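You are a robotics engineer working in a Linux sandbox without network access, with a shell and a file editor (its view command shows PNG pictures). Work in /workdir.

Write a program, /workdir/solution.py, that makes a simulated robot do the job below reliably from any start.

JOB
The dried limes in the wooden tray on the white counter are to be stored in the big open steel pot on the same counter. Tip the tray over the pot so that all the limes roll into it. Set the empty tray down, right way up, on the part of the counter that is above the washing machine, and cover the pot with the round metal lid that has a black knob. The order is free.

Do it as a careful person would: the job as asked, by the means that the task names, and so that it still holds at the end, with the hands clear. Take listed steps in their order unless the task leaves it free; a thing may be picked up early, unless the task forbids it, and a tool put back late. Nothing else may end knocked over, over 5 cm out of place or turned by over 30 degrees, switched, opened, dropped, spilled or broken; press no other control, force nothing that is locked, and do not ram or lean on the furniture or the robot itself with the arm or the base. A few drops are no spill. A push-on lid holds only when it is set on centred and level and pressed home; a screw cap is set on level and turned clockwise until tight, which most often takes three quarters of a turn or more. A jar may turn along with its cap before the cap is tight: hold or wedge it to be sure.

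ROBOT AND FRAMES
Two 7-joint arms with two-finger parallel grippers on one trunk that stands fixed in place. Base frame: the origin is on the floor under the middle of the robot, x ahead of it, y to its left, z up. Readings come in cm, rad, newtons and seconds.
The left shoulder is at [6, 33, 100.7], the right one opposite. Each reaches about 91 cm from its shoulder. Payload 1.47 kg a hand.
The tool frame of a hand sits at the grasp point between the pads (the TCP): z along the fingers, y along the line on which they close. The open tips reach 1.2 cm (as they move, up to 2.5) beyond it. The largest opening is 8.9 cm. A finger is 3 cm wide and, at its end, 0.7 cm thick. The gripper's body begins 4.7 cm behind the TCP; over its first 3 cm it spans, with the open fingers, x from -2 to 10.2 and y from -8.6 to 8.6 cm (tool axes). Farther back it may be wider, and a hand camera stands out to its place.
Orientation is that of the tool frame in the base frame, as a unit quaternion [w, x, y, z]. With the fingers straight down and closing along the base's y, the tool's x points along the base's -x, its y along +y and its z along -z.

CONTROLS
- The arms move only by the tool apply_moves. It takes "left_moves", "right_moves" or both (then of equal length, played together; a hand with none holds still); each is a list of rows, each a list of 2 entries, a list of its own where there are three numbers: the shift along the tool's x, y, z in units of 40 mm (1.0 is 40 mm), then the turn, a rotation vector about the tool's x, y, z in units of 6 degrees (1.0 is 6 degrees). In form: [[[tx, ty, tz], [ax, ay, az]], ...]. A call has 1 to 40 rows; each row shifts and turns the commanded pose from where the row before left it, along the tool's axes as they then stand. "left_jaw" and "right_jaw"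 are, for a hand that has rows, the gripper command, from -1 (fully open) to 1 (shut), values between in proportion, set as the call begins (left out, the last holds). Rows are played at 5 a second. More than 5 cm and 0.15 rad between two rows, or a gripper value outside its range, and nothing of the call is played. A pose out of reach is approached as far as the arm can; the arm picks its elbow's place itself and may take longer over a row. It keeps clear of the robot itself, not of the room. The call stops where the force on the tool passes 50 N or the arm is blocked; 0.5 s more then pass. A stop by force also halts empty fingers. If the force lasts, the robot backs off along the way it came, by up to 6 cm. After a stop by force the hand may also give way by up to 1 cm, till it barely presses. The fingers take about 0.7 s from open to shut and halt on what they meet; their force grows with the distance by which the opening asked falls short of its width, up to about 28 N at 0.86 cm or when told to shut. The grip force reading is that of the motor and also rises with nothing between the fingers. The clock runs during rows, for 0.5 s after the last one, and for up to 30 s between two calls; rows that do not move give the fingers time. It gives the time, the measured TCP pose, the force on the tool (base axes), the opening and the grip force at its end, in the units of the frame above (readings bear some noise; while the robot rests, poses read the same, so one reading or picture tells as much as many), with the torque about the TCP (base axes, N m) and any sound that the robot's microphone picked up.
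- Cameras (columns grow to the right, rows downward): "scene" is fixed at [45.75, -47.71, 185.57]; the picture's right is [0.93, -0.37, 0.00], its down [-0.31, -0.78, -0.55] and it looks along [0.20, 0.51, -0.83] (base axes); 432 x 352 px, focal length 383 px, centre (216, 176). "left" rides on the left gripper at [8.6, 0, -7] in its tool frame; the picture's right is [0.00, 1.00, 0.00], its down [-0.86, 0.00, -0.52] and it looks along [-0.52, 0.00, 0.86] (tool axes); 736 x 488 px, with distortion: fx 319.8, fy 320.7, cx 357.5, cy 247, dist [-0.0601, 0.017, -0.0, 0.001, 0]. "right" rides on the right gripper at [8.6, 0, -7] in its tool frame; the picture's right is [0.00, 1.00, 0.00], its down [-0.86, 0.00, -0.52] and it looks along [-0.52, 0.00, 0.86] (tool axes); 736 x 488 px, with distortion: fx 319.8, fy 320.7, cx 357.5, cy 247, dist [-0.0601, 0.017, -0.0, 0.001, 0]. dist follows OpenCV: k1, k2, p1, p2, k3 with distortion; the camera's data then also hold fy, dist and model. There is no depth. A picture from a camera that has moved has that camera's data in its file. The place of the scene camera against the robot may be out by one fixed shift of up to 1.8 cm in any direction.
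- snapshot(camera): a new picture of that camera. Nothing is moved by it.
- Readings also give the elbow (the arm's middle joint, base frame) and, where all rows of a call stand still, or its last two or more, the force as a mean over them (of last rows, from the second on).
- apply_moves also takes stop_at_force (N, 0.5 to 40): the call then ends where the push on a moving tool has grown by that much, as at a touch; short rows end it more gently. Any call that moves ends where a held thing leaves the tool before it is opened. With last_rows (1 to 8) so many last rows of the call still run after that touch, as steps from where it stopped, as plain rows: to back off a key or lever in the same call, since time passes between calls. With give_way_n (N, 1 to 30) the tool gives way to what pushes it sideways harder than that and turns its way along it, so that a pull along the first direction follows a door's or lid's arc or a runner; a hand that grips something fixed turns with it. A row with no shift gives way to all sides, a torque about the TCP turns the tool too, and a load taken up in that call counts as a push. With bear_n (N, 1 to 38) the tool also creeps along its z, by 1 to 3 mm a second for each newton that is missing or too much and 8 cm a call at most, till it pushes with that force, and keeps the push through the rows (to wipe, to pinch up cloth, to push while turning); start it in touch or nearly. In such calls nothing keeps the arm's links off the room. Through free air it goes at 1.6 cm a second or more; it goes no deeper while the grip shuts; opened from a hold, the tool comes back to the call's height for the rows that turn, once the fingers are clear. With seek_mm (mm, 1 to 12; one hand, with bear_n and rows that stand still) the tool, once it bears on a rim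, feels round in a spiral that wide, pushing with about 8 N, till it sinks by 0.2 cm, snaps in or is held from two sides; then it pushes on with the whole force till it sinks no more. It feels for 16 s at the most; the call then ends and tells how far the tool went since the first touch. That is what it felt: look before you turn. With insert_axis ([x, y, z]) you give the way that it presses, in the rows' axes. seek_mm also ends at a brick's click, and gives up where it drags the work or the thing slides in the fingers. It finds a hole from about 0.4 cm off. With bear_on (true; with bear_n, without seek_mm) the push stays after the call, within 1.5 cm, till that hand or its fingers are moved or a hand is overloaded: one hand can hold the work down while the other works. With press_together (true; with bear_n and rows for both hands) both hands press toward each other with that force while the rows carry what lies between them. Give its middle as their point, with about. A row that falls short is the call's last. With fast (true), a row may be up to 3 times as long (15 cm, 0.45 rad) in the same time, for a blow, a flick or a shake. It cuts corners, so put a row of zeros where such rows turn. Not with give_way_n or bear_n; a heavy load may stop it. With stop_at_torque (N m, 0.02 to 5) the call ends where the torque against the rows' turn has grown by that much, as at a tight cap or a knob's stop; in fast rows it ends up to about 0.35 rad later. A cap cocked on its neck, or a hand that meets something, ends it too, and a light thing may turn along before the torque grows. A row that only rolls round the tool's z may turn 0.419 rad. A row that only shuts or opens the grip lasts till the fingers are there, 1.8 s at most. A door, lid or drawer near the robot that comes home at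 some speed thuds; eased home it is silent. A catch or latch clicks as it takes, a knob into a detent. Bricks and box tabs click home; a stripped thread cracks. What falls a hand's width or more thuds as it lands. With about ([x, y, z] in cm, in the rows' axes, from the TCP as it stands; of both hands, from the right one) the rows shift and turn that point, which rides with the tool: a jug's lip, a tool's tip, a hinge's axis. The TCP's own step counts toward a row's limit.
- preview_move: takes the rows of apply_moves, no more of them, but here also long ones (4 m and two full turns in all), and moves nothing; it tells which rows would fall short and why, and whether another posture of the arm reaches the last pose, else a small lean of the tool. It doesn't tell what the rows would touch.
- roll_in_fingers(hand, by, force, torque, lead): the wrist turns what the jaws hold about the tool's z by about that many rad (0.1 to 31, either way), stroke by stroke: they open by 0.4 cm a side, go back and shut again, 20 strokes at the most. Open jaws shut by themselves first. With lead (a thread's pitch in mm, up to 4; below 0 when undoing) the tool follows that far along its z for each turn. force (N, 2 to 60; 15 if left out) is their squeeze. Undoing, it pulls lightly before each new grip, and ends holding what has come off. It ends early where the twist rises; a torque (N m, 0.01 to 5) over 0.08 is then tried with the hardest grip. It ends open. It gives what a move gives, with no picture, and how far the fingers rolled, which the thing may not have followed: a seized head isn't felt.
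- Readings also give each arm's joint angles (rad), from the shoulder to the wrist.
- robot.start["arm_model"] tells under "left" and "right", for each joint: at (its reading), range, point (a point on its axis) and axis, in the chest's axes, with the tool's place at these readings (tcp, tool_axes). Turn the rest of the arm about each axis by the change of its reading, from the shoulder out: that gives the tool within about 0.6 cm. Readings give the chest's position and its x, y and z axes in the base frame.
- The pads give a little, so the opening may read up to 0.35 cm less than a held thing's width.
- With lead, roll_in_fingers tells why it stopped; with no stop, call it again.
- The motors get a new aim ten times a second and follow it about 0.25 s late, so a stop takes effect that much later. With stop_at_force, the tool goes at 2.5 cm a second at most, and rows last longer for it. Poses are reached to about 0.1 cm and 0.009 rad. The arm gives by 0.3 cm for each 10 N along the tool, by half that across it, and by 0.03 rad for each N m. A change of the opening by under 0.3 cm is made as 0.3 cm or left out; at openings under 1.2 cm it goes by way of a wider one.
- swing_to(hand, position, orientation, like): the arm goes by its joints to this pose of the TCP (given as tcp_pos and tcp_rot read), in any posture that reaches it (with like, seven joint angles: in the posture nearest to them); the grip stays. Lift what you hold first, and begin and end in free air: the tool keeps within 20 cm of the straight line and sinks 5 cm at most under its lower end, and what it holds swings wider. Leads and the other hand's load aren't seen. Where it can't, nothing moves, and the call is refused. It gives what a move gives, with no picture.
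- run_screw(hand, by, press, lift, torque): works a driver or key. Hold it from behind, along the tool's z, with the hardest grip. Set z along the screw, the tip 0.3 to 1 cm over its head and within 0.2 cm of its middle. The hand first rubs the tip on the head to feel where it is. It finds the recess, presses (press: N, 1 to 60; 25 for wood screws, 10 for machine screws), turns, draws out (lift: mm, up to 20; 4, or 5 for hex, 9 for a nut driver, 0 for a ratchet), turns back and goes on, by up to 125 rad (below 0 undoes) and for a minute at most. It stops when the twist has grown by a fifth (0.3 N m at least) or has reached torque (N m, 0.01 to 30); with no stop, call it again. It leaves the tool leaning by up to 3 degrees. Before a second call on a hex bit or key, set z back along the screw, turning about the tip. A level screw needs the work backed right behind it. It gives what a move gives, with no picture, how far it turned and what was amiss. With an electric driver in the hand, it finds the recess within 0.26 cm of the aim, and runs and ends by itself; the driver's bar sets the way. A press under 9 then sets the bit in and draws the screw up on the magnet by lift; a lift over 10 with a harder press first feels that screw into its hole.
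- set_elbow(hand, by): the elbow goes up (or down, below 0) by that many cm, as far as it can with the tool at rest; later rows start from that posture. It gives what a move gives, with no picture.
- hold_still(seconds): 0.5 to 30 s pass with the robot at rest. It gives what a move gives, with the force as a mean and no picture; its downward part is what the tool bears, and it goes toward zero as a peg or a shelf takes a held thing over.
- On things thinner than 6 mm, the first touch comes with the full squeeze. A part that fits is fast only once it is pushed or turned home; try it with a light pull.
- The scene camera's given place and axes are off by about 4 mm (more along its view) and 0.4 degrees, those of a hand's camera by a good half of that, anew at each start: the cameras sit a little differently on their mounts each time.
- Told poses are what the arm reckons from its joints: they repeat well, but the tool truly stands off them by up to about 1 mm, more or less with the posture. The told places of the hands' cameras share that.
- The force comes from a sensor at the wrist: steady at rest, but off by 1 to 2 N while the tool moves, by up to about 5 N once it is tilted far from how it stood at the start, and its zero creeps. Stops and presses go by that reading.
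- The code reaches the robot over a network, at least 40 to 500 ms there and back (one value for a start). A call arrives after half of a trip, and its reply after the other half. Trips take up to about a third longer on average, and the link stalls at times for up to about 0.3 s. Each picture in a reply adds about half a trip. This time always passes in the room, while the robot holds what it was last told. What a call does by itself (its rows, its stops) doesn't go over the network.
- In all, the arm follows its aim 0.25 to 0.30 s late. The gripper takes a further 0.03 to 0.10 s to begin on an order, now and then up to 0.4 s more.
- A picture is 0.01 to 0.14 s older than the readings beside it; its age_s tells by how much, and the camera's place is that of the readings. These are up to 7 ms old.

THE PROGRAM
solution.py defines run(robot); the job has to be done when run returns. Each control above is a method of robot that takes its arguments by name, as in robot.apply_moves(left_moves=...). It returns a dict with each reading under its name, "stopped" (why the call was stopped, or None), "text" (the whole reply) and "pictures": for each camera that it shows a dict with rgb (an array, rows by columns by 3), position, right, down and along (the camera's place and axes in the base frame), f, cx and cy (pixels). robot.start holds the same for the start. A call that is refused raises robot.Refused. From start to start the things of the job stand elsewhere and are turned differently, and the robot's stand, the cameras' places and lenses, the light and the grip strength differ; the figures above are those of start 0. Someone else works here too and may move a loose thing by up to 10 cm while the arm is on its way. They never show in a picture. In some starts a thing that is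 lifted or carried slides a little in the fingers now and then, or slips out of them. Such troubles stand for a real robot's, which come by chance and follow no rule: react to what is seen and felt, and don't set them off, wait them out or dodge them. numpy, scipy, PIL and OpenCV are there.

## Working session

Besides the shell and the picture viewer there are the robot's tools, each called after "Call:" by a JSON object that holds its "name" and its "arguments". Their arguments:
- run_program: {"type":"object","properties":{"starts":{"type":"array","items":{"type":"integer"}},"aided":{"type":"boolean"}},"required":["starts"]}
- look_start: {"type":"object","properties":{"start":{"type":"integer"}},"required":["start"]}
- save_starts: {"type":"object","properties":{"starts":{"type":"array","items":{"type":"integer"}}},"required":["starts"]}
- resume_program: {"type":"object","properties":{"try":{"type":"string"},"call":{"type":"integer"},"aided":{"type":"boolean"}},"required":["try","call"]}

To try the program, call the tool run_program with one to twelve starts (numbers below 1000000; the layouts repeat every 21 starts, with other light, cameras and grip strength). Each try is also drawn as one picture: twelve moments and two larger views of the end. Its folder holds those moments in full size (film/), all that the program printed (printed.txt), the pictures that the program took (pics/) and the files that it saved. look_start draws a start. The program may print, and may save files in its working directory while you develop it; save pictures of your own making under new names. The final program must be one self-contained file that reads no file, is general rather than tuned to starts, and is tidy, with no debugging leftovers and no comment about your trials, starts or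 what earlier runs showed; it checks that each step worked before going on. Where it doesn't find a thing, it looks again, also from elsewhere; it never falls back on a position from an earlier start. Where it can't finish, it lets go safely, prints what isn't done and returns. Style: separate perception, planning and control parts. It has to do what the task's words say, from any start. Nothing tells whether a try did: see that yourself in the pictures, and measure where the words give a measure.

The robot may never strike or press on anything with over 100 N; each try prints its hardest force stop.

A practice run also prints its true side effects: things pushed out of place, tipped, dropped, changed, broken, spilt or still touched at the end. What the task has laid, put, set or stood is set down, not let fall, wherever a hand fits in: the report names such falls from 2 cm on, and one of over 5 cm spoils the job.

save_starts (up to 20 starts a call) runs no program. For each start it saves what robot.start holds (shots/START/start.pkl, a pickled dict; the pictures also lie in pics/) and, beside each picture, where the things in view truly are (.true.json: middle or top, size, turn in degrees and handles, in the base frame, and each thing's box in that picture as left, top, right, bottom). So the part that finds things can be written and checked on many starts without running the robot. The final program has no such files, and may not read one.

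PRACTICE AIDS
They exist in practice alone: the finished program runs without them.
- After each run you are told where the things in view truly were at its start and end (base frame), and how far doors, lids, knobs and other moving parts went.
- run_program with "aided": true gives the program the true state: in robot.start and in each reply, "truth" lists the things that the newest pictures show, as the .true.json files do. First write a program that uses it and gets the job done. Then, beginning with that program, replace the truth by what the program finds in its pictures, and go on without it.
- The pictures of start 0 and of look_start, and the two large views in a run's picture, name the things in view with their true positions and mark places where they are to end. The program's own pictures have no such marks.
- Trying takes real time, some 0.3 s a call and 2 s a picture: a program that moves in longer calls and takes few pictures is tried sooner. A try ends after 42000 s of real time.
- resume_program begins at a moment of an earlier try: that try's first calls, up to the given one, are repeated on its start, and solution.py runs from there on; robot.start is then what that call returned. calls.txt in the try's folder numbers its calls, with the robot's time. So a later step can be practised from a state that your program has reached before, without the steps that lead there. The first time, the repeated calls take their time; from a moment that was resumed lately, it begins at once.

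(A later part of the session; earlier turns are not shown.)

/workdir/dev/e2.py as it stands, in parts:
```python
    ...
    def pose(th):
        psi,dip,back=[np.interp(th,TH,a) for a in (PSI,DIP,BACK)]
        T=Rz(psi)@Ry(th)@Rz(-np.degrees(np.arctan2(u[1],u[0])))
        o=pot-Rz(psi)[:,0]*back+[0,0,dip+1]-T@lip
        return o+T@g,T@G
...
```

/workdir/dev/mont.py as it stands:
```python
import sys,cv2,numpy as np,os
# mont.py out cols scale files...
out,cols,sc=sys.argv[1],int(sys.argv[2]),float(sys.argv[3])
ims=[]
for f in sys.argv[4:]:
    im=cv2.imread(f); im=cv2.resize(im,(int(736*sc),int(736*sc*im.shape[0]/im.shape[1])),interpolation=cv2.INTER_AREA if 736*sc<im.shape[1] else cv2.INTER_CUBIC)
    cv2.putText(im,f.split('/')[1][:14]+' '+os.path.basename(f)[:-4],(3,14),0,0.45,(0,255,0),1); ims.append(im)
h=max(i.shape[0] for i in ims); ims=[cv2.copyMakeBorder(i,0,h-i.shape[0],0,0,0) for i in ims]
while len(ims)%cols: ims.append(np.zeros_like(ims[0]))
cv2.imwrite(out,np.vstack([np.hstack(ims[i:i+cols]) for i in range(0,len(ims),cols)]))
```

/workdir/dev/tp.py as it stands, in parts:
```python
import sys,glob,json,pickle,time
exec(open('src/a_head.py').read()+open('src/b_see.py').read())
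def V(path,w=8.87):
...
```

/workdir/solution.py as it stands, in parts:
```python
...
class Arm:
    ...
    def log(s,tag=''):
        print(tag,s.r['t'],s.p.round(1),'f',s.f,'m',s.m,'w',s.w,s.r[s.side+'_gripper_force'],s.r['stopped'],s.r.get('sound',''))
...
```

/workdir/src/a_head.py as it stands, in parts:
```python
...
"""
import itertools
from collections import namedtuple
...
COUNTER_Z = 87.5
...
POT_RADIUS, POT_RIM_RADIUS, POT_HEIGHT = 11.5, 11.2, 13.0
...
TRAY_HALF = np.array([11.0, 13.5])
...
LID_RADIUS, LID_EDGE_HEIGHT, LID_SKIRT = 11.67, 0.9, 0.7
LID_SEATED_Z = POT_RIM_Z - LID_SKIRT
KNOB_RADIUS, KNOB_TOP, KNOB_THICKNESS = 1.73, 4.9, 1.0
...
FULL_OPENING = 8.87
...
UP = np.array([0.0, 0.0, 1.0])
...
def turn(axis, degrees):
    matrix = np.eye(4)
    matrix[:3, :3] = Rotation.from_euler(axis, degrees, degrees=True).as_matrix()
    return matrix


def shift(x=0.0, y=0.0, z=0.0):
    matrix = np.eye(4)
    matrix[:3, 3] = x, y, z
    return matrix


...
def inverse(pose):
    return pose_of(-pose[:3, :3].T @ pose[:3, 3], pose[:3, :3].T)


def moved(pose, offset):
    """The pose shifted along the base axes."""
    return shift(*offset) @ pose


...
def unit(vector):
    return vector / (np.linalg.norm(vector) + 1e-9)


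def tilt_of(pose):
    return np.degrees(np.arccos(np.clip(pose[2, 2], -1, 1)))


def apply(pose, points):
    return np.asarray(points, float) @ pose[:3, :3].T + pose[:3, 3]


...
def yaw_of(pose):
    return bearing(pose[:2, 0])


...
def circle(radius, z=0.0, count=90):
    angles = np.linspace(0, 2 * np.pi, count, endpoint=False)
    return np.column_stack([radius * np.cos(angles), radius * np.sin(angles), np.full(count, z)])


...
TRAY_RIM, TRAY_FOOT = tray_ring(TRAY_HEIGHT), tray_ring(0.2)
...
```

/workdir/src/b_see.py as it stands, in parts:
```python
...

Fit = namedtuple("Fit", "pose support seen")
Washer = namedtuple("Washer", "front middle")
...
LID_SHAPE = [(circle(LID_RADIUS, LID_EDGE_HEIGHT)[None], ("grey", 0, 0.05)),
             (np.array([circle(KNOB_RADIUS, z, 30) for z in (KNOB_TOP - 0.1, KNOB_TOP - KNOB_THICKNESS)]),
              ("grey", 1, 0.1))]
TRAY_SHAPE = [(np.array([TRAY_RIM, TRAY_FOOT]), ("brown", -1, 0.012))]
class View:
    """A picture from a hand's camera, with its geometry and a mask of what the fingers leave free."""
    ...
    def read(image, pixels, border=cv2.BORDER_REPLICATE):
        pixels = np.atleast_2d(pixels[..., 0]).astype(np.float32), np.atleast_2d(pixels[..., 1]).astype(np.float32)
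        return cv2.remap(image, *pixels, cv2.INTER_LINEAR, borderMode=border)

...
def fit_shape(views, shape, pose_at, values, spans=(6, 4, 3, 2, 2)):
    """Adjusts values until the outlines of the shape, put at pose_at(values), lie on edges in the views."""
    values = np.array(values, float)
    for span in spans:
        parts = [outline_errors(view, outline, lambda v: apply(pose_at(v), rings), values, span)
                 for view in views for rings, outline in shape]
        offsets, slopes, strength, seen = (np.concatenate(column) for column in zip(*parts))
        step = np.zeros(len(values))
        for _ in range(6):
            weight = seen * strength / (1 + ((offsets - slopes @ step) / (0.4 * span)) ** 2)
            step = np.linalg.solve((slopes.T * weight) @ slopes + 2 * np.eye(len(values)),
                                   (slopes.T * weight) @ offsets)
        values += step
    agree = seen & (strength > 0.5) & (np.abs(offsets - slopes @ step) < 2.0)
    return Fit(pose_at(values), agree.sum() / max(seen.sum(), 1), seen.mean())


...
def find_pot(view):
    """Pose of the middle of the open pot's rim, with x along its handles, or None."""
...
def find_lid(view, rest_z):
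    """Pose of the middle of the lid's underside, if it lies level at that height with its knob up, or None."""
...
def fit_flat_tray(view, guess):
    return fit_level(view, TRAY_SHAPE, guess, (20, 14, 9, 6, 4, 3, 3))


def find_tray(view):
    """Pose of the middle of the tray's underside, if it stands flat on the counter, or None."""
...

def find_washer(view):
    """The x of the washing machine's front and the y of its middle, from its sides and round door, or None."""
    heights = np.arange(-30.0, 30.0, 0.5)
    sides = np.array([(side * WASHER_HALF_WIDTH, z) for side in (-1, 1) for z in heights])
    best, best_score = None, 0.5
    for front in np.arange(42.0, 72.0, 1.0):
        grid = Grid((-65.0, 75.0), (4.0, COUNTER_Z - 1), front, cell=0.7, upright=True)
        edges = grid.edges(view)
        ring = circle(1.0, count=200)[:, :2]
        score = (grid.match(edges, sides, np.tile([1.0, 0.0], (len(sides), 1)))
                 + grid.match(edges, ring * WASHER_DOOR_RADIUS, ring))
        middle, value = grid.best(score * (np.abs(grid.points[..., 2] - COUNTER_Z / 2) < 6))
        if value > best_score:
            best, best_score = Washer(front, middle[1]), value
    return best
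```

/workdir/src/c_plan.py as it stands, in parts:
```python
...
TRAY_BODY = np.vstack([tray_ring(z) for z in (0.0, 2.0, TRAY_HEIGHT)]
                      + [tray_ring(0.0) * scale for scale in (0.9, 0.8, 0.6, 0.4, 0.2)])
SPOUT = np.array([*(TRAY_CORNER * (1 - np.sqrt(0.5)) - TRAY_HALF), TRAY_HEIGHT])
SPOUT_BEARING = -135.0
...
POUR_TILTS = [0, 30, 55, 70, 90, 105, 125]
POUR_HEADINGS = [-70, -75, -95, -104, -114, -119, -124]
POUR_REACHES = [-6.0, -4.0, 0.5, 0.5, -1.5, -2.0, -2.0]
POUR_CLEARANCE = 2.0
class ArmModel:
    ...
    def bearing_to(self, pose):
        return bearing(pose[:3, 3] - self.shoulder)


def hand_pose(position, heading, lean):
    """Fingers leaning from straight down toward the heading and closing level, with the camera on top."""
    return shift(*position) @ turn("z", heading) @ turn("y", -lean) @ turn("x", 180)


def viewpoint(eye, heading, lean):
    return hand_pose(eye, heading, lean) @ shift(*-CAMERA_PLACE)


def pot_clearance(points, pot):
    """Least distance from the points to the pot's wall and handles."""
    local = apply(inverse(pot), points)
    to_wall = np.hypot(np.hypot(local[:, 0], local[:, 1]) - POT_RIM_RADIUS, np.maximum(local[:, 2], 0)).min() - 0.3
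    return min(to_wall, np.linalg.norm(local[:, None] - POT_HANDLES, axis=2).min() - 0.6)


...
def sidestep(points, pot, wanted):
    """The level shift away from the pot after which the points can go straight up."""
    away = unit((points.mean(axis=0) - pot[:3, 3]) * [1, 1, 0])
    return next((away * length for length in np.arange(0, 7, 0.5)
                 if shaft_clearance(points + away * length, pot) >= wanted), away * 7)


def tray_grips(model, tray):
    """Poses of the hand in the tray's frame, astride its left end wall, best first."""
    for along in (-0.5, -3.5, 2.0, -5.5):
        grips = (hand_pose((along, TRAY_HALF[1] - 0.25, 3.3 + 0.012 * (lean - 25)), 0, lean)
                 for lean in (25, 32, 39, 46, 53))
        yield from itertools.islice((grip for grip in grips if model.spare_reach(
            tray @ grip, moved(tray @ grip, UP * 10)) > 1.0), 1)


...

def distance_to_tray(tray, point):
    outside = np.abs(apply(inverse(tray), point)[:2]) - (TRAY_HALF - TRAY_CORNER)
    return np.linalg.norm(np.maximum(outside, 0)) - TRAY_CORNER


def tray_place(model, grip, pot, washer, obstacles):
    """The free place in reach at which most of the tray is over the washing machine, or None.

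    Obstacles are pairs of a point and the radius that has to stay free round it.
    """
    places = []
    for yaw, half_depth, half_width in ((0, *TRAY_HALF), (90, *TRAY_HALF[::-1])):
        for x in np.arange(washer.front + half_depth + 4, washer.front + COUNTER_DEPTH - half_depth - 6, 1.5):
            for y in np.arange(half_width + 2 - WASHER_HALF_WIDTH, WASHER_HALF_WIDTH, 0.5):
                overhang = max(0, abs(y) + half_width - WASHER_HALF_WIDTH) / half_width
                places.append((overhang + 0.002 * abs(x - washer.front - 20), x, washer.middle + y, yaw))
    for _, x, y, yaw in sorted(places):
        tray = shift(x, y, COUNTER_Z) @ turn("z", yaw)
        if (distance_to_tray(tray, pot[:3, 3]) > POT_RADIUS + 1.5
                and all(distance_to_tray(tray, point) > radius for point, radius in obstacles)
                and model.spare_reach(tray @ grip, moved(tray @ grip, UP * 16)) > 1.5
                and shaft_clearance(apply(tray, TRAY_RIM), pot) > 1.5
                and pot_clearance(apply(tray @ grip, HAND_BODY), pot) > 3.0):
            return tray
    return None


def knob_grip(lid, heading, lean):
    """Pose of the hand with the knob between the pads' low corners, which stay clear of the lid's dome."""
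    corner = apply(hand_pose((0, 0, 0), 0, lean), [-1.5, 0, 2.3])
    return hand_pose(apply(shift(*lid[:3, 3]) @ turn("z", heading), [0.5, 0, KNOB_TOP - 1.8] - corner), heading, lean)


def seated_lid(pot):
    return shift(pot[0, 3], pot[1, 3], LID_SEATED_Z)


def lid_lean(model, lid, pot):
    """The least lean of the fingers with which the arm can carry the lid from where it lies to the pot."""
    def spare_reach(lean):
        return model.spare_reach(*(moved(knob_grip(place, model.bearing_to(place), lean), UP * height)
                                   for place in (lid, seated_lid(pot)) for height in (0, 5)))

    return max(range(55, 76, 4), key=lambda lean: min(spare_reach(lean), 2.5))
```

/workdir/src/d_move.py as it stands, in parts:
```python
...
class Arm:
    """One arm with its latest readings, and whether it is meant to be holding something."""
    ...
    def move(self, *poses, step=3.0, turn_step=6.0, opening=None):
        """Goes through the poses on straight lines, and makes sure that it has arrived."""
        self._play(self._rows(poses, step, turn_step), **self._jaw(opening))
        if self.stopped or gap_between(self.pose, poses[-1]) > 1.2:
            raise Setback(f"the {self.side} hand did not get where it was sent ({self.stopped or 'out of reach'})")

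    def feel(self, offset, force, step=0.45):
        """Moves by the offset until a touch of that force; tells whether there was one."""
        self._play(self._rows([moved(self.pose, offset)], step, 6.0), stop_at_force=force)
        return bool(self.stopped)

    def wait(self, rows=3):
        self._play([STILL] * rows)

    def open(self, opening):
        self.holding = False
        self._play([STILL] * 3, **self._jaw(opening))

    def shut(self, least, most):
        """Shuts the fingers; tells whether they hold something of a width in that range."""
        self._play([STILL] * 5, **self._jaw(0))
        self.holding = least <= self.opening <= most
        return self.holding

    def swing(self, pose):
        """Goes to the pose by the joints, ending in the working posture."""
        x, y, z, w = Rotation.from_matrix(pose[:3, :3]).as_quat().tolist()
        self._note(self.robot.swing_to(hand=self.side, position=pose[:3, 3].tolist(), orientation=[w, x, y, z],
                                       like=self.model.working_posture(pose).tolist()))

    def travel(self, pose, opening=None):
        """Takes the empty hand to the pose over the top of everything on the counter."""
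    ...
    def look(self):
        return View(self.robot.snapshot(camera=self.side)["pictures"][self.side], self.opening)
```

```bash
cd /workdir; python3 - <<'E'
s=open('src/c_plan.py').read()
a=s.index("def tray_grips"); b=s.index("def distance_to_tray")
s=s[:a]+'''def tipped_tray(tilt, height):
    """The tray tipped by its spout corner, in a frame at the middle of the pot's rim with x along the pour."""
    return (shift(np.interp(tilt, POUR_TILTS, POUR_REACHES), 0, height) @ turn("y", tilt)
            @ turn("z", -SPOUT_BEARING) @ shift(*-SPOUT))


@functools.cache
def spout_heights():
    """For each tilt, the least height of the spout over the rim at which the tray stays clear of the pot."""
    def clear(tilt, height):
        return pot_clearance(apply(tipped_tray(tilt, height), TRAY_BODY), turn("z", 90)) >= POUR_CLEARANCE

    tilts = np.arange(0.0, POUR_TILTS[-1] + 1, 5)
    return tilts, [next((h + 0.25 for h in np.arange(7, -4.6, -0.25) if not clear(tilt, h)), -4.5) for tilt in tilts]


class Pour:
    """Tray poses that tip it over the pot, headed so that the arm has reach to spare."""

    def __init__(self, model, pot, grip):
        def spare_reach(extra):
            return model.spare_reach(*(turned_tray @ grip for turned_tray in self._poses(extra, POUR_TILTS + [40])))

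        self.frame = shift(*pot[:3, 3]) @ turn("z", model.bearing_to(pot))
        self.extra = max(range(-24, 25, 4), key=lambda extra: min(2.5, spare_reach(extra)) - 0.02 * abs(extra))
        self.spare_reach = spare_reach(self.extra)

    def _poses(self, extra, tilts):
        return [self.frame @ turn("z", extra + np.interp(tilt, POUR_TILTS, POUR_HEADINGS))
                @ tipped_tray(tilt, np.interp(tilt, *spout_heights())) for tilt in tilts]

    def path(self, first, last, step=1.0):
        return self._poses(self.extra, np.linspace(first, last, int(abs(last - first) / step) + 1))


def tray_grips(model, tray, pot):
    """Poses of the hand in the tray's frame, astride its left end wall at several places, best first."""
    def spare_reach(grip):
        return min(1.0, model.spare_reach(tray @ grip, moved(tray @ grip, UP * 12)), Pour(model, pot, grip).spare_reach)

    for along in (-0.5, -3.5, 2.0, -5.5):
        yield max((hand_pose((along, TRAY_HALF[1] - 0.25, 3.3), 0, lean) for lean in (25, 32, 39, 46, 53)),
                  key=spare_reach)


'''+s[b:]
s=s.replace("0.002 * abs(x","0.006 * abs(x")
open('src/c_plan.py','w').write(s)
s=open('src/a_head.py').read()
s=s.replace("import itertools","import functools\nimport itertools")
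open('src/a_head.py','w').write(s)
s=open('src/b_see.py').read()
s=s.replace('''def find_washer''','''def held_tray(view, hand, grip):
    """The hand's pose in the tray's frame, as a view from aside shows it now, or None."""
    def grip_at(v):
        return grip @ turn("x", v[0]) @ turn("y", v[1]) @ shift(v[2], 0, v[3])

    def pose_at(v):
        return moved(hand @ inverse(grip_at(v)), v[4] * unit(hand[:3, 3] - view.position))

    fit = fit_shape([view], TRAY_SHAPE, pose_at, np.zeros(5), (16, 12, 9, 6, 4, 3, 3))
    return grip_at(fit.values) if fit.support > 0.55 and fit.seen > 0.5 and abs(fit.values[4]) < 3 else None


def held_lid(view, hand, grip):
    """The hand's pose in the lid's frame, as the hand's own camera shows it now, or None."""
    def pose_at(v):
        return (hand @ inverse(grip) @ shift(v[0], v[1], v[2] + KNOB_TOP) @ turn("y", v[3]) @ shift(z=-KNOB_TOP))

    fit = fit_shape([view], LID_SHAPE, pose_at, np.zeros(4), (30, 20, 12, 8, 5, 4, 3))
    return inverse(fit.pose) @ hand if fit.support > 0.55 and fit.seen > 0.2 else None


def find_washer''').replace('"pose support seen"','"pose values support seen"').replace("Fit(pose_at(values), agree","Fit(pose_at(values), values, agree")
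open('src/b_see.py','w').write(s)
E
cat > src/e_job.py <<'E'


# ------------------------------------------------------------------------------------------------- the job

SURVEY_POSES = {"right": viewpoint((48, -14, 132), 0, 55), "left": viewpoint((48, 26, 132), 0, 55)}
WALL_OPENING, KNOB_OPENING = 2.2, 6.5


class Job:
    def __init__(self, robot):
        self.robot = robot
        self.left, self.right = Arm(robot, "left"), Arm(robot, "right")
        self.washer = self.pot = self.tray = self.lid = None

    def begin(self):
        for side in ("right", "left"):
            self.washer = self.washer or find_washer(View(self.robot.start["pictures"][side], FULL_OPENING))
        for arm in (self.right, self.left):
            arm.swing(SURVEY_POSES[arm.side])

    def survey(self):
        for arm in (self.left, self.right):
            arm.travel(SURVEY_POSES[arm.side], opening=FULL_OPENING)
        left, right = self.left.look(), self.right.look()
        self.pot, self.tray, self.lid = find_pot(right), find_tray(left), find_lid(right, COUNTER_Z)

    def watch_tray(self, grip):
        view = self.right.look()
        seen = held_tray(view, self.left.pose, grip)
        pot = find_pot(view)
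        if pot is not None:
            self.pot = pot
        return seen

    def take_tray(self):
        arm = self.left
        self.right.travel(viewpoint(self.pot[:3, 3] + [-20, -40, 31.5], 67, 88))
        for grip in tray_grips(arm.model, self.tray, self.pot):
            arm.travel(moved(self.tray @ grip, UP * 9), opening=WALL_OPENING)
            self.tray = fit_flat_tray(arm.look(), self.tray)
            arm.move(moved(self.tray @ grip, UP * 4.5))
            arm.feel(-UP * 4.5, 5)
            if arm.shut(0.15, 0.6):
                break
        grip = inverse(self.tray) @ arm.pose
        arm.move(moved(arm.pose, UP * 1.5), step=0.5)
        aside = moved(arm.pose, sidestep(apply(self.tray, TRAY_RIM), self.pot, 2.0))
        arm.move(aside, moved(aside, UP * (POT_HEIGHT + 1)), step=1.2)
        return grip

    def tip_tray(self, grip):
        arm = self.left
        for first, last, pace in ((0, 0, 2), (0, 50, 1.5), (50, 125, 1.25), (125, 50, 3.5), (50, 0, 3.5)):
            grip = self.watch_tray(grip)
            path = [tray @ grip for tray in Pour(arm.model, self.pot, grip).path(first, last, pace)]
            arm.move(*path, step=2.0, turn_step=4.5)
        return grip

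    def set_tray_down(self, grip):
        arm = self.left
        place = tray_place(arm.model, grip, self.pot, self.washer, [(self.lid[:3, 3], LID_RADIUS + 1.5)])
        arm.move(moved(place @ grip, UP * (POT_HEIGHT + 2.5)), step=2.0, turn_step=4.5)
        grip = self.watch_tray(grip)
        arm.move(moved(place @ grip, UP * (POT_HEIGHT + 2.5)), moved(place @ grip, UP * 2), step=1.5)
        arm.feel(-UP * 3.5, 5)
        arm.open(WALL_OPENING)
        arm.move(moved(arm.pose, UP * 7))

    def cover_pot(self, error=(0, 0, 0)):
        arm = self.right
        lean, heading = lid_lean(arm.model, self.lid, self.pot), arm.model.bearing_to(self.pot)
        inspection = viewpoint(apply(shift(*self.pot[:3, 3]) @ turn("z", heading), [-12, 0, 28]), heading, lean)
        arm.travel(inspection, opening=FULL_OPENING)
        self.pot = find_pot(arm.look())
        pick_heading = arm.model.bearing_to(self.lid)
        arm.travel(knob_grip(self.lid, pick_heading, lean) @ shift(3, 0, -9))
        self.lid = find_lid(arm.look(), self.lid[2, 3])
        hand = knob_grip(self.lid, pick_heading, lean)
        arm.move(moved(hand, UP * 3), opening=KNOB_OPENING)
        arm.feel(-UP * 3, 5)
        arm.shut(2.8, 3.8)
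        grip = inverse(shift(*self.lid[:3, 3]) @ turn("z", pick_heading)) @ arm.pose
        arm.look()
        arm.move(moved(arm.pose, UP * 1.5), step=0.5)
        aside = moved(arm.pose, sidestep(apply(self.lid, circle(LID_RADIUS)), self.pot, 1.5))
        arm.move(aside, moved(aside, UP * (POT_HEIGHT + 1)), step=1.2)
        grip = held_lid(arm.look(), arm.pose, grip)
        seat = seated_lid(self.pot) @ shift(*error) @ turn("z", heading)
        arm.move(moved(seat @ grip, UP * 3.2), step=1.5)
        grip = held_lid(arm.look(), arm.pose, grip)
        arm.move(moved(seat @ grip, UP * 1.8), step=0.7)
        arm.feel(-UP * 3, 6, 0.25)
        arm.wait()
        arm.look()
        arm.open(KNOB_OPENING)
        arm.travel(inspection, opening=FULL_OPENING)
        self.lid = find_lid(arm.look(), LID_SEATED_Z)


def run(robot):
    job = Job(robot)
    job.begin()
    job.survey()
    job.set_tray_down(job.tip_tray(job.take_tray()))
    job.survey()
    job.cover_pot()
    job.survey()
E
cat > dev/hook.py <<'E'


# ---- dev hook
_LOG = open('log.txt', 'w')
def L(*a): print(*a, file=_LOG, flush=True)
def _s(o):
    if isinstance(o, np.ndarray) and o.shape == (4, 4):
        return f'{np.round(o[:3,3],2).tolist()} yaw {yaw_of(o):.1f} tilt {tilt_of(o):.1f}'
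    if isinstance(o, np.ndarray): return str(np.round(o, 2).tolist())
    if isinstance(o, list): return '[' + ', '.join(map(_s, o)) + ']'
    return str(o)
_last = [None]
def _wrap(name):
    f = globals()[name]
    def g(*a, **k):
        o = f(*a, **k); t = _last[0]; _last[0] = None
        L('    ', name, _s(o), '' if t is None else f'| z{t.pose[2,3]:.2f} {np.round(t.values,2).tolist()} s{t.support:.2f} v{t.seen:.2f}'); return o
    globals()[name] = g
_fs = fit_shape
def fit_shape(*a, **k):
    o = _fs(*a, **k); _last[0] = o._replace(pose=o.pose.copy()); return o
for _n in ('find_pot', 'find_lid', 'fit_flat_tray', 'held_tray', 'held_lid', 'find_washer', 'tray_place', 'find_strays', 'limes_in_tray', 'lime_cover', 'find_any_lid', 'find_any_tray'):
    if _n in globals(): _wrap(_n)
class _Robot:
    def __init__(s, r): s.r = r; s.start = r.start; s.Refused = r.Refused; s.n = 0
    def __getattr__(s, name):
        def g(**k):
            s.n += 1
            o = getattr(s.r, name)(**k)
            if name == 'snapshot':
                T = o.get('truth', [])
                lim = [t['centre'] for t in T if t['name'] == 'dried lime']
                L(s.n, 'snap', k['camera'], *[(t['name'][-4:], t['centre'], t['yaw'], t['tilt']) for t in T if t['name'] != 'dried lime'], *([lim] if globals().get('LIMES') else []))
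            else:
                h = k.get('hand') or ('left' if 'left_moves' in k else 'right')
                L(s.n, name[:5], h[0], len(k.get(h + '_moves', [])), *[f'{a}={b:.2f}' for a, b in k.items() if isinstance(b, (int, float))], 't', o['t'], o[h + '_tcp_pos'], 'f', o.get(h + '_mean force', o[h + '_contact_force']), 'm', o[h + '_moment'], 'w', o[h + '_gripper_width'], o['stopped'] or '', o.get('sound', '') or '')
            return o
        return g
_run = run
def run(robot):
    global print
    _run(_Robot(robot))
_print = print
def print(*a, **k):
    if 'file' not in k: _print('>>', *a, file=_LOG, flush=True)
    _print(*a, **k)
E
cat > build.sh <<'E'
#!/bin/sh
# build.sh [extra dev files]
cd /workdir; cat src/a_head.py src/b_see.py src/c_plan.py src/d_move.py src/e_job.py "$@" > solution.py; python3 -m py_compile solution.py
E
chmod +x build.sh; ./build.sh dev/hook.py; python3 -V
```

```text
Python 3.13.15
```

Call:
{"name": "run_program", "arguments": {"starts": [1], "aided": true}}

```text
start 1: the program ran to its end; ended at 121 s after 61 calls; force stops 0; side effects: none; picture: runs/013_start1/film.png
truly, at the start (base frame, cm): dried lime tray middle [71.0, 33.0, 89.5], turned 0.0 degrees; festive pot middle [77.0, 5.0, 94.0], turned 0.0 degrees; dried lime middle [78.0, 41.8, 89.0], turned 179.0 degrees; dried lime middle [69.0, 41.3, 88.8], turned 74.0 degrees; dried lime middle [63.6, 43.0, 89.1], turned -167.0 degrees; dried lime middle [73.8, 36.8, 89.1], turned 144.0 degrees; dried lime middle [69.6, 36.4, 88.8], turned -17.0 degrees; dried lime middle [64.3, 38.9, 88.8], turned 133.0 degrees; dried lime middle [78.0, 32.5, 89.3], turned 171.0 degrees; dried lime middle [73.8, 33.3, 89.1], turned -108.0 degrees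; dried lime middle [69.0, 33.1, 89.3], turned -174.0 degrees; dried lime middle [63.7, 32.1, 88.9], turned 157.0 degrees; dried lime middle [77.7, 28.2, 89.3], turned -6.0 degrees; dried lime middle [72.1, 28.4, 88.9], turned -91.0 degrees; dried lime middle [69.6, 28.4, 88.8], turned -140.0 degrees; dried lime middle [64.2, 29.2, 88.9], turned -179.0 degrees
truly, at the end (base frame, cm): dried lime tray middle [72.7, 29.1, 89.5], turned 90.0 degrees; festive pot middle [77.0, 5.0, 94.0], turned 0.0 degrees; counter above the washer top [79.0, 13.0, 87.5], turned 0.0 degrees; festive pot lid middle [77.1, 5.1, 102.9], turned 6.0 degrees; washer power button middle [53.5, -18.5, 78.5], slid to -0.0 (shut 0.0, open 0.3)
truly, parts that move: washer power button slides from 0 (shut) to 3 (open) mm: -0 at the start, -0 to -0 on the way, -0 at the end
```

```bash
cd /workdir; cat runs/013_start1/log.txt
```

```text
     find_washer Washer(front=np.float64(52.0), middle=np.float64(4.300000000000281)) 
1 swing r 0 t 4.3 [48.84, -14.04, 120.95] f [-0.8, -0.1, 0.4] m [-0.02, 0.0, 0.01] w 8.88  
2 swing l 0 t 7.5 [48.76, 25.95, 120.96] f [-0.1, -0.1, -0.1] m [0.0, 0.0, -0.01] w 8.88  
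3 apply l 2 left_jaw=-1.00 t 8.6 [48.82, 26.07, 120.96] f [0.0, 0.1, -0.2] m [-0.02, 0.0, -0.03] w 8.88  
4 apply r 2 right_jaw=-1.00 t 9.6 [48.73, -13.93, 120.93] f [-0.8, -0.3, 0.5] m [0.0, 0.02, 0.02] w 8.88  
5 snap left ('tray', [71.0, 33.0, 89.5], 0.0, 0) (' pot', [77.0, 5.0, 94.0], 0.0, 0)
6 snap right ('tray', [71.0, 33.0, 89.5], 0.0, 0) (' pot', [77.0, 5.0, 94.0], 0.0, 0)
     find_pot [77.43, 5.16, 100.5] yaw 3.0 tilt 0.0 | z100.19 [0.03, 0.56, -0.31, 0.0] s0.94 v1.00
     fit_flat_tray [71.16, 33.39, 87.5] yaw -0.1 tilt 0.0 | z87.46 [-0.04, -0.01, -0.04, -0.13] s0.99 v1.00
     find_lid [66.98, -15.62, 87.5] yaw 0.0 tilt 0.0 | z87.11 [-0.02, -0.22, -0.39, 0.0] s0.91 v1.00
7 apply r 14 t 13.5 [60.21, -28.64, 123.11] f [-1.0, 0.7, 1.6] m [-0.27, 0.16, -0.2] w 8.88  
8 apply l 14 left_jaw=0.50 t 17.8 [70.8, 46.62, 99.77] f [0.0, 0.2, -0.2] m [-0.04, 0.0, -0.02] w 2.23  
9 snap left ('tray', [71.0, 33.0, 89.5], 0.0, 0) (' pot', [77.0, 5.0, 94.0], 0.0, 0)
     fit_flat_tray [71.14, 33.13, 87.5] yaw -0.0 tilt 0.0 | z86.93 [-0.02, -0.26, -0.57, 0.11] s1.00 v0.56
10 apply l 2 t 19.2 [70.68, 46.42, 95.32] f [-0.3, 0.6, 0.0] m [-0.07, -0.03, -0.04] w 2.23  
11 apply l 11 stop_at_force=5.00 t 22.1 [70.67, 46.38, 90.85] f [-0.1, 0.2, -0.1] m [-0.04, -0.01, -0.02] w 2.23  
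12 apply l 5 left_jaw=1.00 t 23.9 [70.66, 46.36, 90.87] f [-0.28, 0.15, 0.23] m [-0.01, 0.24, -0.05] w 0.29  
13 apply l 4 t 25.5 [70.66, 46.41, 92.29] f [-0.5, -0.1, -4.4] m [0.5, -0.02, -0.04] w 0.31  
14 apply l 13 t 28.7 [70.61, 46.45, 106.36] f [0.0, 0.2, -4.0] m [0.49, 0.0, -0.01] w 0.31  
15 snap right ('tray', [71.0, 33.1, 104.7], 0.0, 1) (' pot', [77.0, 5.0, 94.0], 0.0, 0)
     held_tray [-0.19, 13.22, 3.09] yaw -0.1 tilt 155.1 | z102.61 [-1.55, -0.18, 0.15, 0.38, 0.98] s0.97 v1.00
     find_pot [77.22, 5.71, 100.5] yaw 3.0 tilt 0.0 | z100.51 [0.22, 0.31, 0.01, 0.0] s1.00 v1.00
16 apply l 10 t 31.7 [66.53, 37.47, 106.1] f [0.2, 0.4, -3.9] m [0.37, 0.34, 0.03] w 0.31  
17 snap right ('tray', [75.9, 28.0, 104.1], 44.0, 0) (' pot', [77.0, 5.0, 94.0], 0.0, 0)
     held_tray [-0.42, 13.24, 3.9] yaw -0.2 tilt 156.2 | z101.86 [-0.18, -1.16, 0.12, -0.83, 1.1] s0.98 v1.00
     find_pot [77.17, 5.61, 100.5] yaw 0.0 tilt 0.0 | z100.64 [0.17, 0.21, 0.14, 0.0] s0.97 v1.00
18 apply l 34 t 39.4 [72.92, 25.39, 119.58] f [-0.4, 0.3, -3.5] m [0.32, 0.27, -0.11] w 0.31  
19 snap right ('tray', [80.1, 17.6, 111.1], 11.0, 49) (' pot', [77.0, 5.0, 94.0], 0.0, 0)
     held_tray [-0.23, 13.24, 4.21] yaw -0.1 tilt 157.7 | z109.84 [2.79, -1.48, 0.29, -0.22, 1.1] s0.85 v1.00
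     find_pot [77.19, 5.64, 100.5] yaw 0.0 tilt 0.0 | z100.63 [0.19, -0.56, 0.13, 0.0] s0.91 v1.00
20 apply l 40 t 48.5 [67.96, 12.41, 121.05] f [-0.1, -0.2, -3.4] m [0.13, 0.31, -0.04] w 0.31  
21 apply l 21 t 53.3 [60.31, 7.56, 116.66] f [0.1, -0.2, -3.2] m [0.05, 0.33, -0.01] w 0.31  
22 snap right ('tray', [71.6, 3.9, 110.4], -82.0, 124) (' pot', [77.0, 5.0, 94.0], 0.0, 0)
     held_tray [-2.22, 13.23, 3.84] yaw -0.2 tilt 155.3 | z111.76 [-0.17, 2.47, -1.96, -0.49, 2.11] s0.82 v1.00
     find_pot [77.25, 5.82, 100.5] yaw 3.0 tilt 0.0 | z100.47 [0.25, 0.82, -0.03, 0.0] s0.81 v1.00
23 apply l 24 t 59.1 [71.58, 25.29, 118.46] f [-0.4, 0.1, -2.8] m [0.19, 0.23, -0.1] w 0.31  
24 snap right ('tray', [78.9, 18.0, 110.0], 11.0, 51) (' pot', [77.0, 5.0, 94.0], 0.0, 0)
     held_tray [-0.29, 13.24, 3.79] yaw -0.2 tilt 156.7 | z108.77 [-0.33, -1.44, 1.76, 0.81, 1.2] s0.90 v1.00
     find_pot [77.18, 5.67, 100.5] yaw 0.0 tilt 0.0 | z100.62 [0.18, -0.13, 0.12, 0.0] s0.82 v1.00
25 apply l 20 t 64.0 [66.35, 37.28, 106.86] f [-0.1, -0.4, -3.3] m [0.29, 0.29, -0.08] w 0.36  
     tray_place [72.5, 29.8, 87.5] yaw 90.0 tilt 0.0 
26 apply l 11 t 66.9 [59.17, 29.52, 106.77] f [0.0, 0.1, -2.9] m [0.0, 0.39, -0.02] w 0.36  
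27 snap right ('tray', [72.4, 29.8, 103.3], 90.0, 3) (' pot', [77.0, 5.0, 94.0], 0.0, 0)
     held_tray [-1.15, 13.27, 4.97] yaw -0.1 tilt 155.4 | z101.28 [-2.07, 1.31, -0.3, -1.43, -0.01] s0.97 v1.00
     find_pot [77.21, 5.7, 100.5] yaw 3.0 tilt 0.0 | z100.54 [0.21, -0.1, 0.04, 0.0] s1.00 v1.00
28 apply l 11 t 70.1 [59.33, 28.72, 94.4] f [-0.3, -0.1, -3.0] m [0.04, 0.36, -0.03] w 0.36  
29 apply l 8 stop_at_force=5.00 t 72.3 [59.29, 28.71, 92.24] f [-0.4, 0.0, -1.8] m [-0.03, 0.34, -0.03] w 0.31 stopped in row 8 (left hand): the force on the tool changed by as much as was asked; the commanded pose now lies on the row's line, as far along as the tool got 
30 apply l 3 left_jaw=0.50 t 73.7 [59.38, 28.71, 92.24] f [-0.19, 0.04, -0.16] m [0.02, -0.03, -0.03] w 2.21  
31 apply l 3 t 75.0 [59.37, 28.72, 99.23] f [-0.1, 0.0, -0.1] m [0.03, -0.02, -0.03] w 2.21  
32 apply l 4 t 76.4 [59.46, 28.66, 108.41] f [-0.1, -0.3, 0.4] m [0.04, -0.03, -0.03] w 2.21  
33 apply l 17 left_jaw=-1.00 t 80.5 [48.8, 25.93, 121.01] f [-0.1, 0.0, -0.3] m [-0.02, -0.02, -0.04] w 8.88  
34 apply r 14 right_jaw=-1.00 t 83.9 [48.77, -14.06, 121.0] f [-0.6, -0.4, 0.4] m [0.0, 0.01, 0.03] w 8.88  
35 snap left ('tray', [72.7, 29.1, 89.5], 90.0, 0) (' pot', [77.0, 5.0, 94.0], 0.0, 0)
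36 snap right ('tray', [72.7, 29.1, 89.5], 90.0, 0) (' pot', [77.0, 5.0, 94.0], 0.0, 0)
     find_pot [77.47, 5.16, 100.5] yaw 3.0 tilt 0.0 | z100.18 [0.07, 0.56, -0.32, 0.0] s0.93 v1.00
     fit_flat_tray [72.83, 29.47, 87.5] yaw 90.4 tilt 0.0 | z87.51 [0.03, 0.07, 0.01, 0.36] s0.99 v1.00
     find_lid [67.0, -15.65, 87.5] yaw 0.0 tilt 0.0 | z87.11 [-0.0, -0.25, -0.39, 0.0] s0.91 v1.00
37 apply r 9 right_jaw=-1.00 t 86.8 [67.6, -0.09, 117.3] f [-1.1, 0.0, 1.0] m [-0.08, 0.04, -0.08] w 8.88  
38 snap right ('tray', [72.7, 29.1, 89.5], 90.0, 0) (' pot', [77.0, 5.0, 94.0], 0.0, 0)
     find_pot [77.34, 5.22, 100.5] yaw 0.0 tilt 0.0 | z100.13 [0.34, -0.18, -0.37, 0.0] s1.00 v1.00
39 apply r 10 t 90.3 [61.1, -17.46, 100.84] f [-1.2, 0.3, 0.9] m [-0.09, 0.02, -0.09] w 8.88  
40 snap right ('tray', [72.7, 29.1, 89.5], 90.0, 0) (' pot', [77.0, 5.0, 94.0], 0.0, 0)
     find_lid [66.72, -15.64, 87.5] yaw 0.0 tilt 0.0 | z87.19 [0.12, 0.16, -0.31, 0.0] s0.96 v0.76
41 apply r 3 right_jaw=-0.47 t 91.8 [66.2, -15.74, 96.17] f [-1.0, 0.1, 0.3] m [-0.05, 0.01, -0.03] w 6.48  
42 apply r 7 stop_at_force=5.00 t 93.8 [66.27, -15.76, 93.17] f [-0.9, 0.1, 0.8] m [-0.05, 0.06, -0.04] w 6.48  
43 apply r 5 right_jaw=1.00 t 95.9 [66.22, -15.74, 93.19] f [-0.74, -0.27, 0.92] m [0.03, 0.07, 0.01] w 3.77  
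44 snap right ('tray', [72.7, 29.1, 89.5], 90.0, 0) (' pot', [77.0, 5.0, 94.0], 0.0, 0)
45 apply r 4 t 97.5 [66.25, -15.77, 94.66] f [-1.1, -0.1, -2.1] m [-0.04, 0.04, -0.04] w 3.77  
46 apply r 14 t 101.0 [65.54, -17.06, 108.7] f [-0.8, 0.2, -2.3] m [-0.04, 0.02, -0.04] w 3.77  
47 snap right ('tray', [72.7, 29.1, 89.5], 90.0, 0) (' pot', [77.0, 5.0, 94.0], 0.0, 0)
     held_lid [-0.57, -0.15, 6.29] yaw 0.0 tilt 125.7 | z102.42 [0.08, 0.18, -0.59, -0.78] s0.89 v0.61
48 apply r 17 t 106.1 [76.93, 4.8, 109.56] f [-1.0, 0.2, -2.0] m [-0.08, 0.04, -0.09] w 3.77  
49 snap right ('tray', [72.7, 29.1, 89.5], 90.0, 0) (' pot', [77.0, 5.0, 94.0], 0.0, 0)
     held_lid [-0.55, 0.07, 6.58] yaw 0.0 tilt 126.3 | z102.98 [0.0, -0.21, -0.29, -0.63] s0.88 v0.61
50 apply r 3 t 108.3 [76.86, 4.96, 108.02] f [-1.1, 0.0, -2.0] m [-0.08, 0.03, -0.07] w 3.77  
51 apply r 13 stop_at_force=6.00 t 111.3 [76.91, 4.98, 106.22] f [-1.1, -0.2, -0.7] m [-0.15, 0.0, -0.03] w 3.77 stopped in row 12 (right hand): the force on the tool changed by as much as was asked; the commanded pose now lies on the row's line, as far along as the tool got 
52 apply r 3 t 112.5 [76.93, 4.98, 106.22] f [-1.17, -0.13, -1.52] m [-0.06, 0.04, -0.07] w 3.77  
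53 snap right ('tray', [72.7, 29.1, 89.5], 90.0, 0) (' pot', [77.0, 5.0, 94.0], 0.0, 0)
54 apply r 3 right_jaw=-0.47 t 114.2 [76.83, 5.03, 106.22] f [-1.06, 0.15, 0.34] m [-0.07, 0.01, -0.1] w 6.55  
55 apply r 1 t 115.2 [76.87, 5.0, 108.45] f [-1.2, 0.0, 1.0] m [-0.07, 0.02, -0.07] w 6.55  
56 apply r 6 right_jaw=-1.00 t 117.0 [67.61, -0.1, 117.55] f [-1.0, 0.1, 0.5] m [-0.05, 0.01, -0.08] w 8.83  
57 snap right ('tray', [72.7, 29.1, 89.5], 90.0, 0) (' pot', [77.0, 5.0, 94.0], 0.0, 0)
     find_lid [77.32, 5.28, 99.8] yaw 0.0 tilt 0.0 | z100.27 [-0.08, -0.52, 0.47, 0.0] s0.83 v0.98
58 apply l 2 left_jaw=-1.00 t 118.3 [48.87, 26.06, 120.89] f [-0.4, 0.0, 0.0] m [-0.01, -0.01, -0.02] w 8.88  
59 apply r 9 right_jaw=-1.00 t 120.8 [48.76, -14.03, 120.94] f [-0.6, 0.0, 0.1] m [-0.02, -0.02, -0.02] w 8.83  
60 snap left ('tray', [72.7, 29.1, 89.5], 90.0, 0) (' pot', [77.0, 5.0, 94.0], 0.0, 0)
61 snap right ('tray', [72.7, 29.1, 89.5], 90.0, 0) (' pot', [77.0, 5.0, 94.0], 0.0, 0)
     find_pot [76.44, 4.38, 100.5] yaw -15.0 tilt 0.0 | z102.10 [-0.96, -1.02, 1.6, 0.0] s0.98 v1.00
     fit_flat_tray [72.85, 29.48, 87.5] yaw 90.3 tilt 0.0 | z87.49 [0.05, 0.08, -0.01, 0.33] s0.99 v1.00
     find_lid None 
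```

View /workdir/runs/013_start1/film.png

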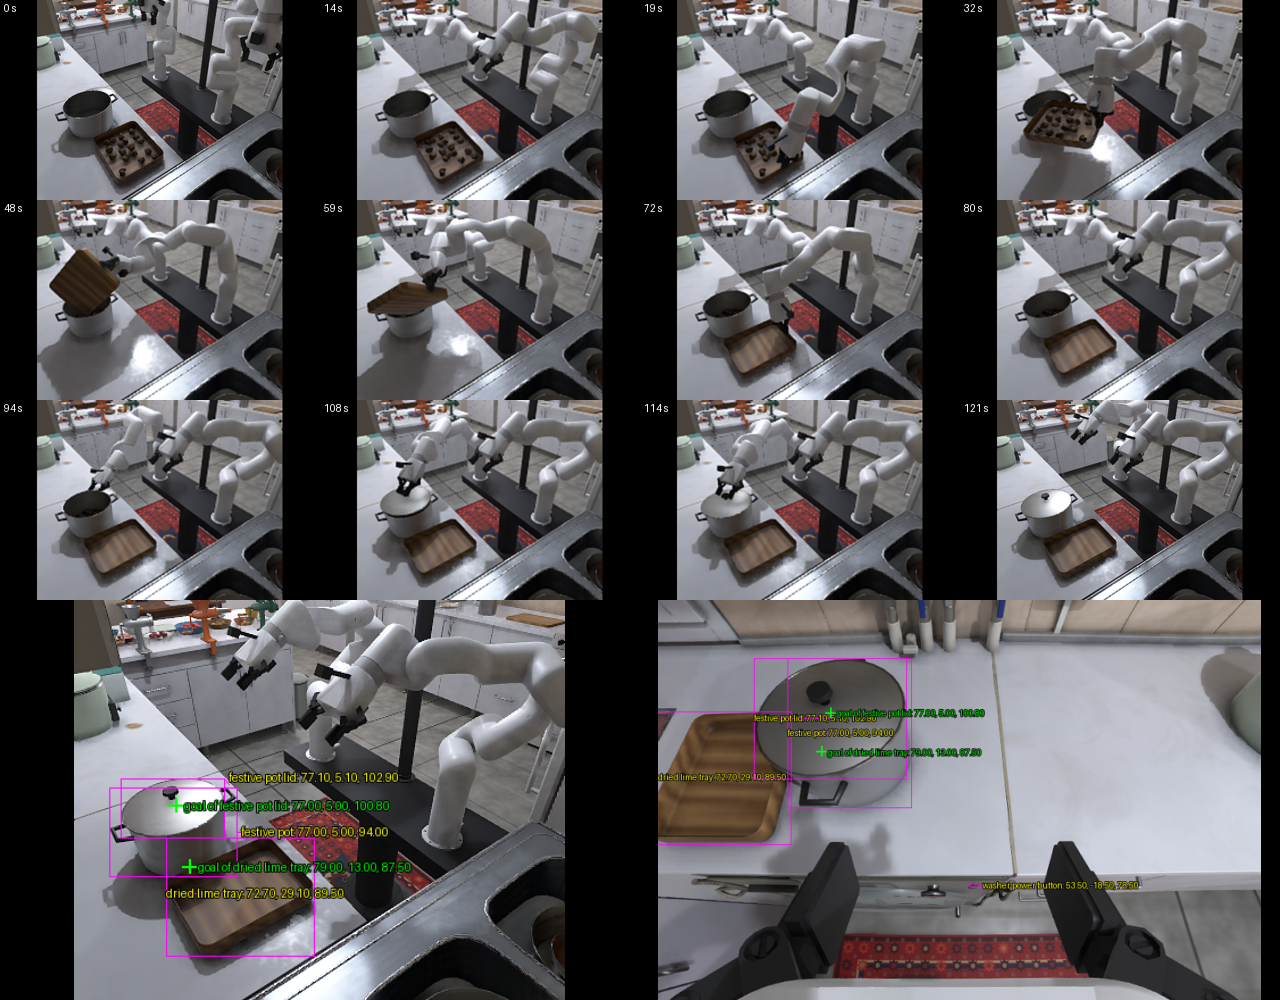

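```bash
cd /workdir; python3 dev/mont.py v/a.png 2 1.0 runs/013_start1/pics/{035_left,038_right,040_right,049_right,057_right,027_right}.png
```

```text
[ WARN:0@0.007] global loadsave.cpp:275 findDecoder imread_('runs/013_start1/pics/035_left.png'): can't open/read file: check file path/integrity
Traceback (most recent call last):
  File "/workdir/dev/mont.py", line 6, in <module>
    im=cv2.imread(f); im=cv2.resize(im,(int(736*sc),int(736*sc*im.shape[0]/im.shape[1])),interpolation=cv2.INTER_AREA if 736*sc<im.shape[1] else cv2.INTER_CUBIC)
                                                               ^^^^^^^^
AttributeError: 'NoneType' object has no attribute 'shape'
```

View /workdir/v/a.png

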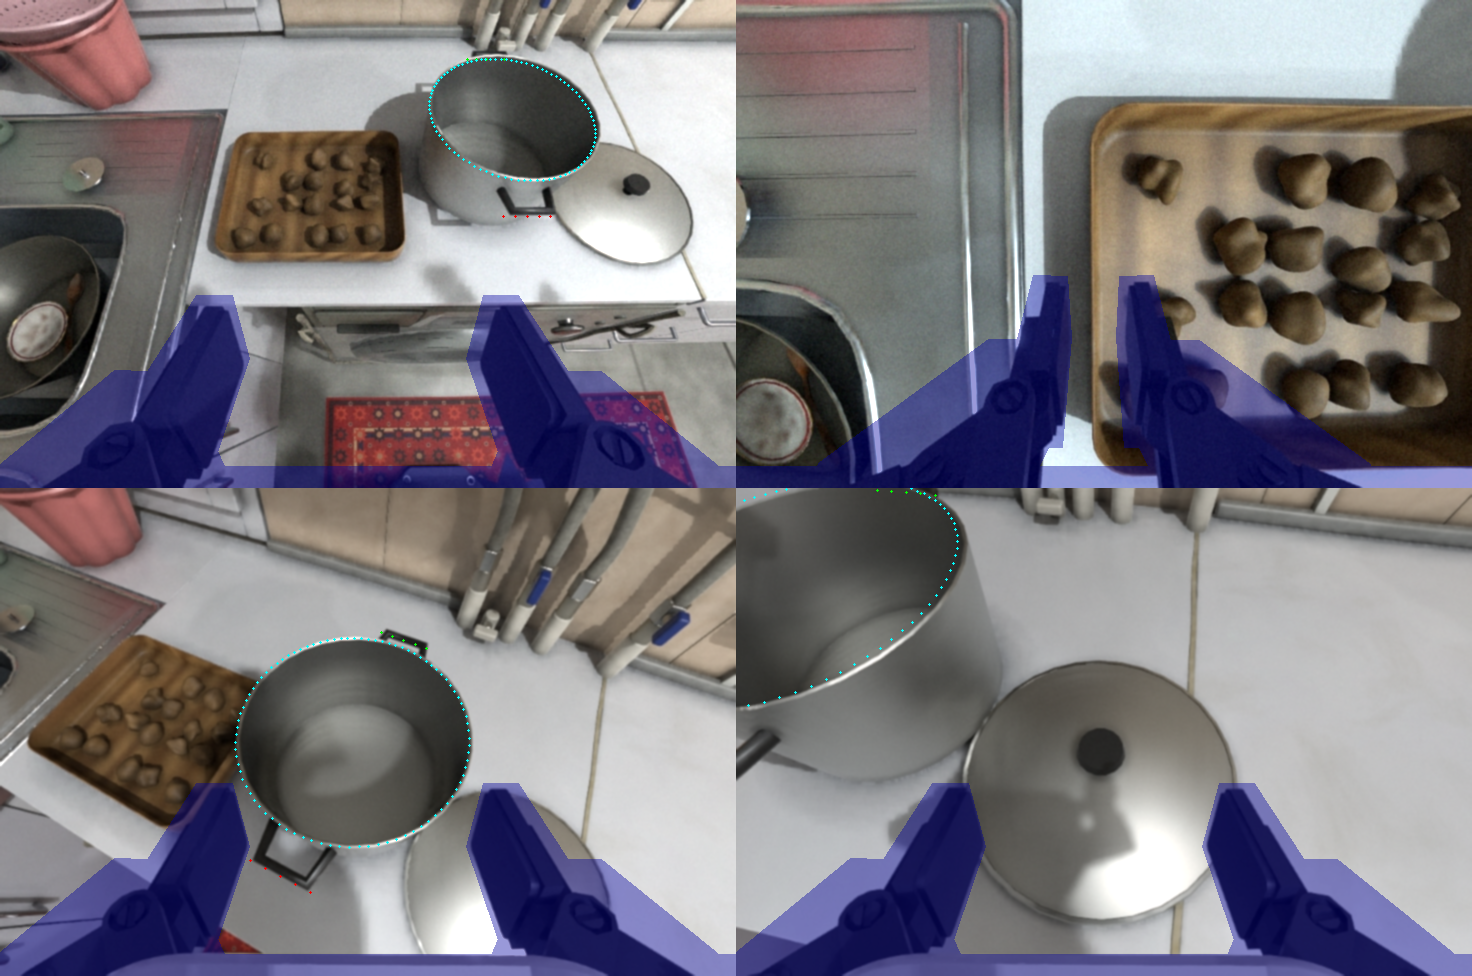

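```bash
cd /workdir; ls runs/013_start1/pics/*.png | xargs -n1 basename | tr '\n' ' '; F=($(ls runs/013_start1/pics/*.png | grep -v 000_)); python3 dev/mont.py v/a.png 2 1.0 ${F[9]} ${F[11]} ${F[12]} ${F[15]} ${F[17]} ${F[8]}
```

```text
000_left.png 000_right.png 000_scene.png 006_left.png 007_right.png 011_left.png 019_right.png 022_right.png 025_right.png 029_right.png 032_right.png 036_right.png 046_left.png 047_right.png 050_right.png 052_right.png 057_right.png 061_right.png 063_right.png 068_right.png 073_right.png 077_left.png 078_right.png 
```

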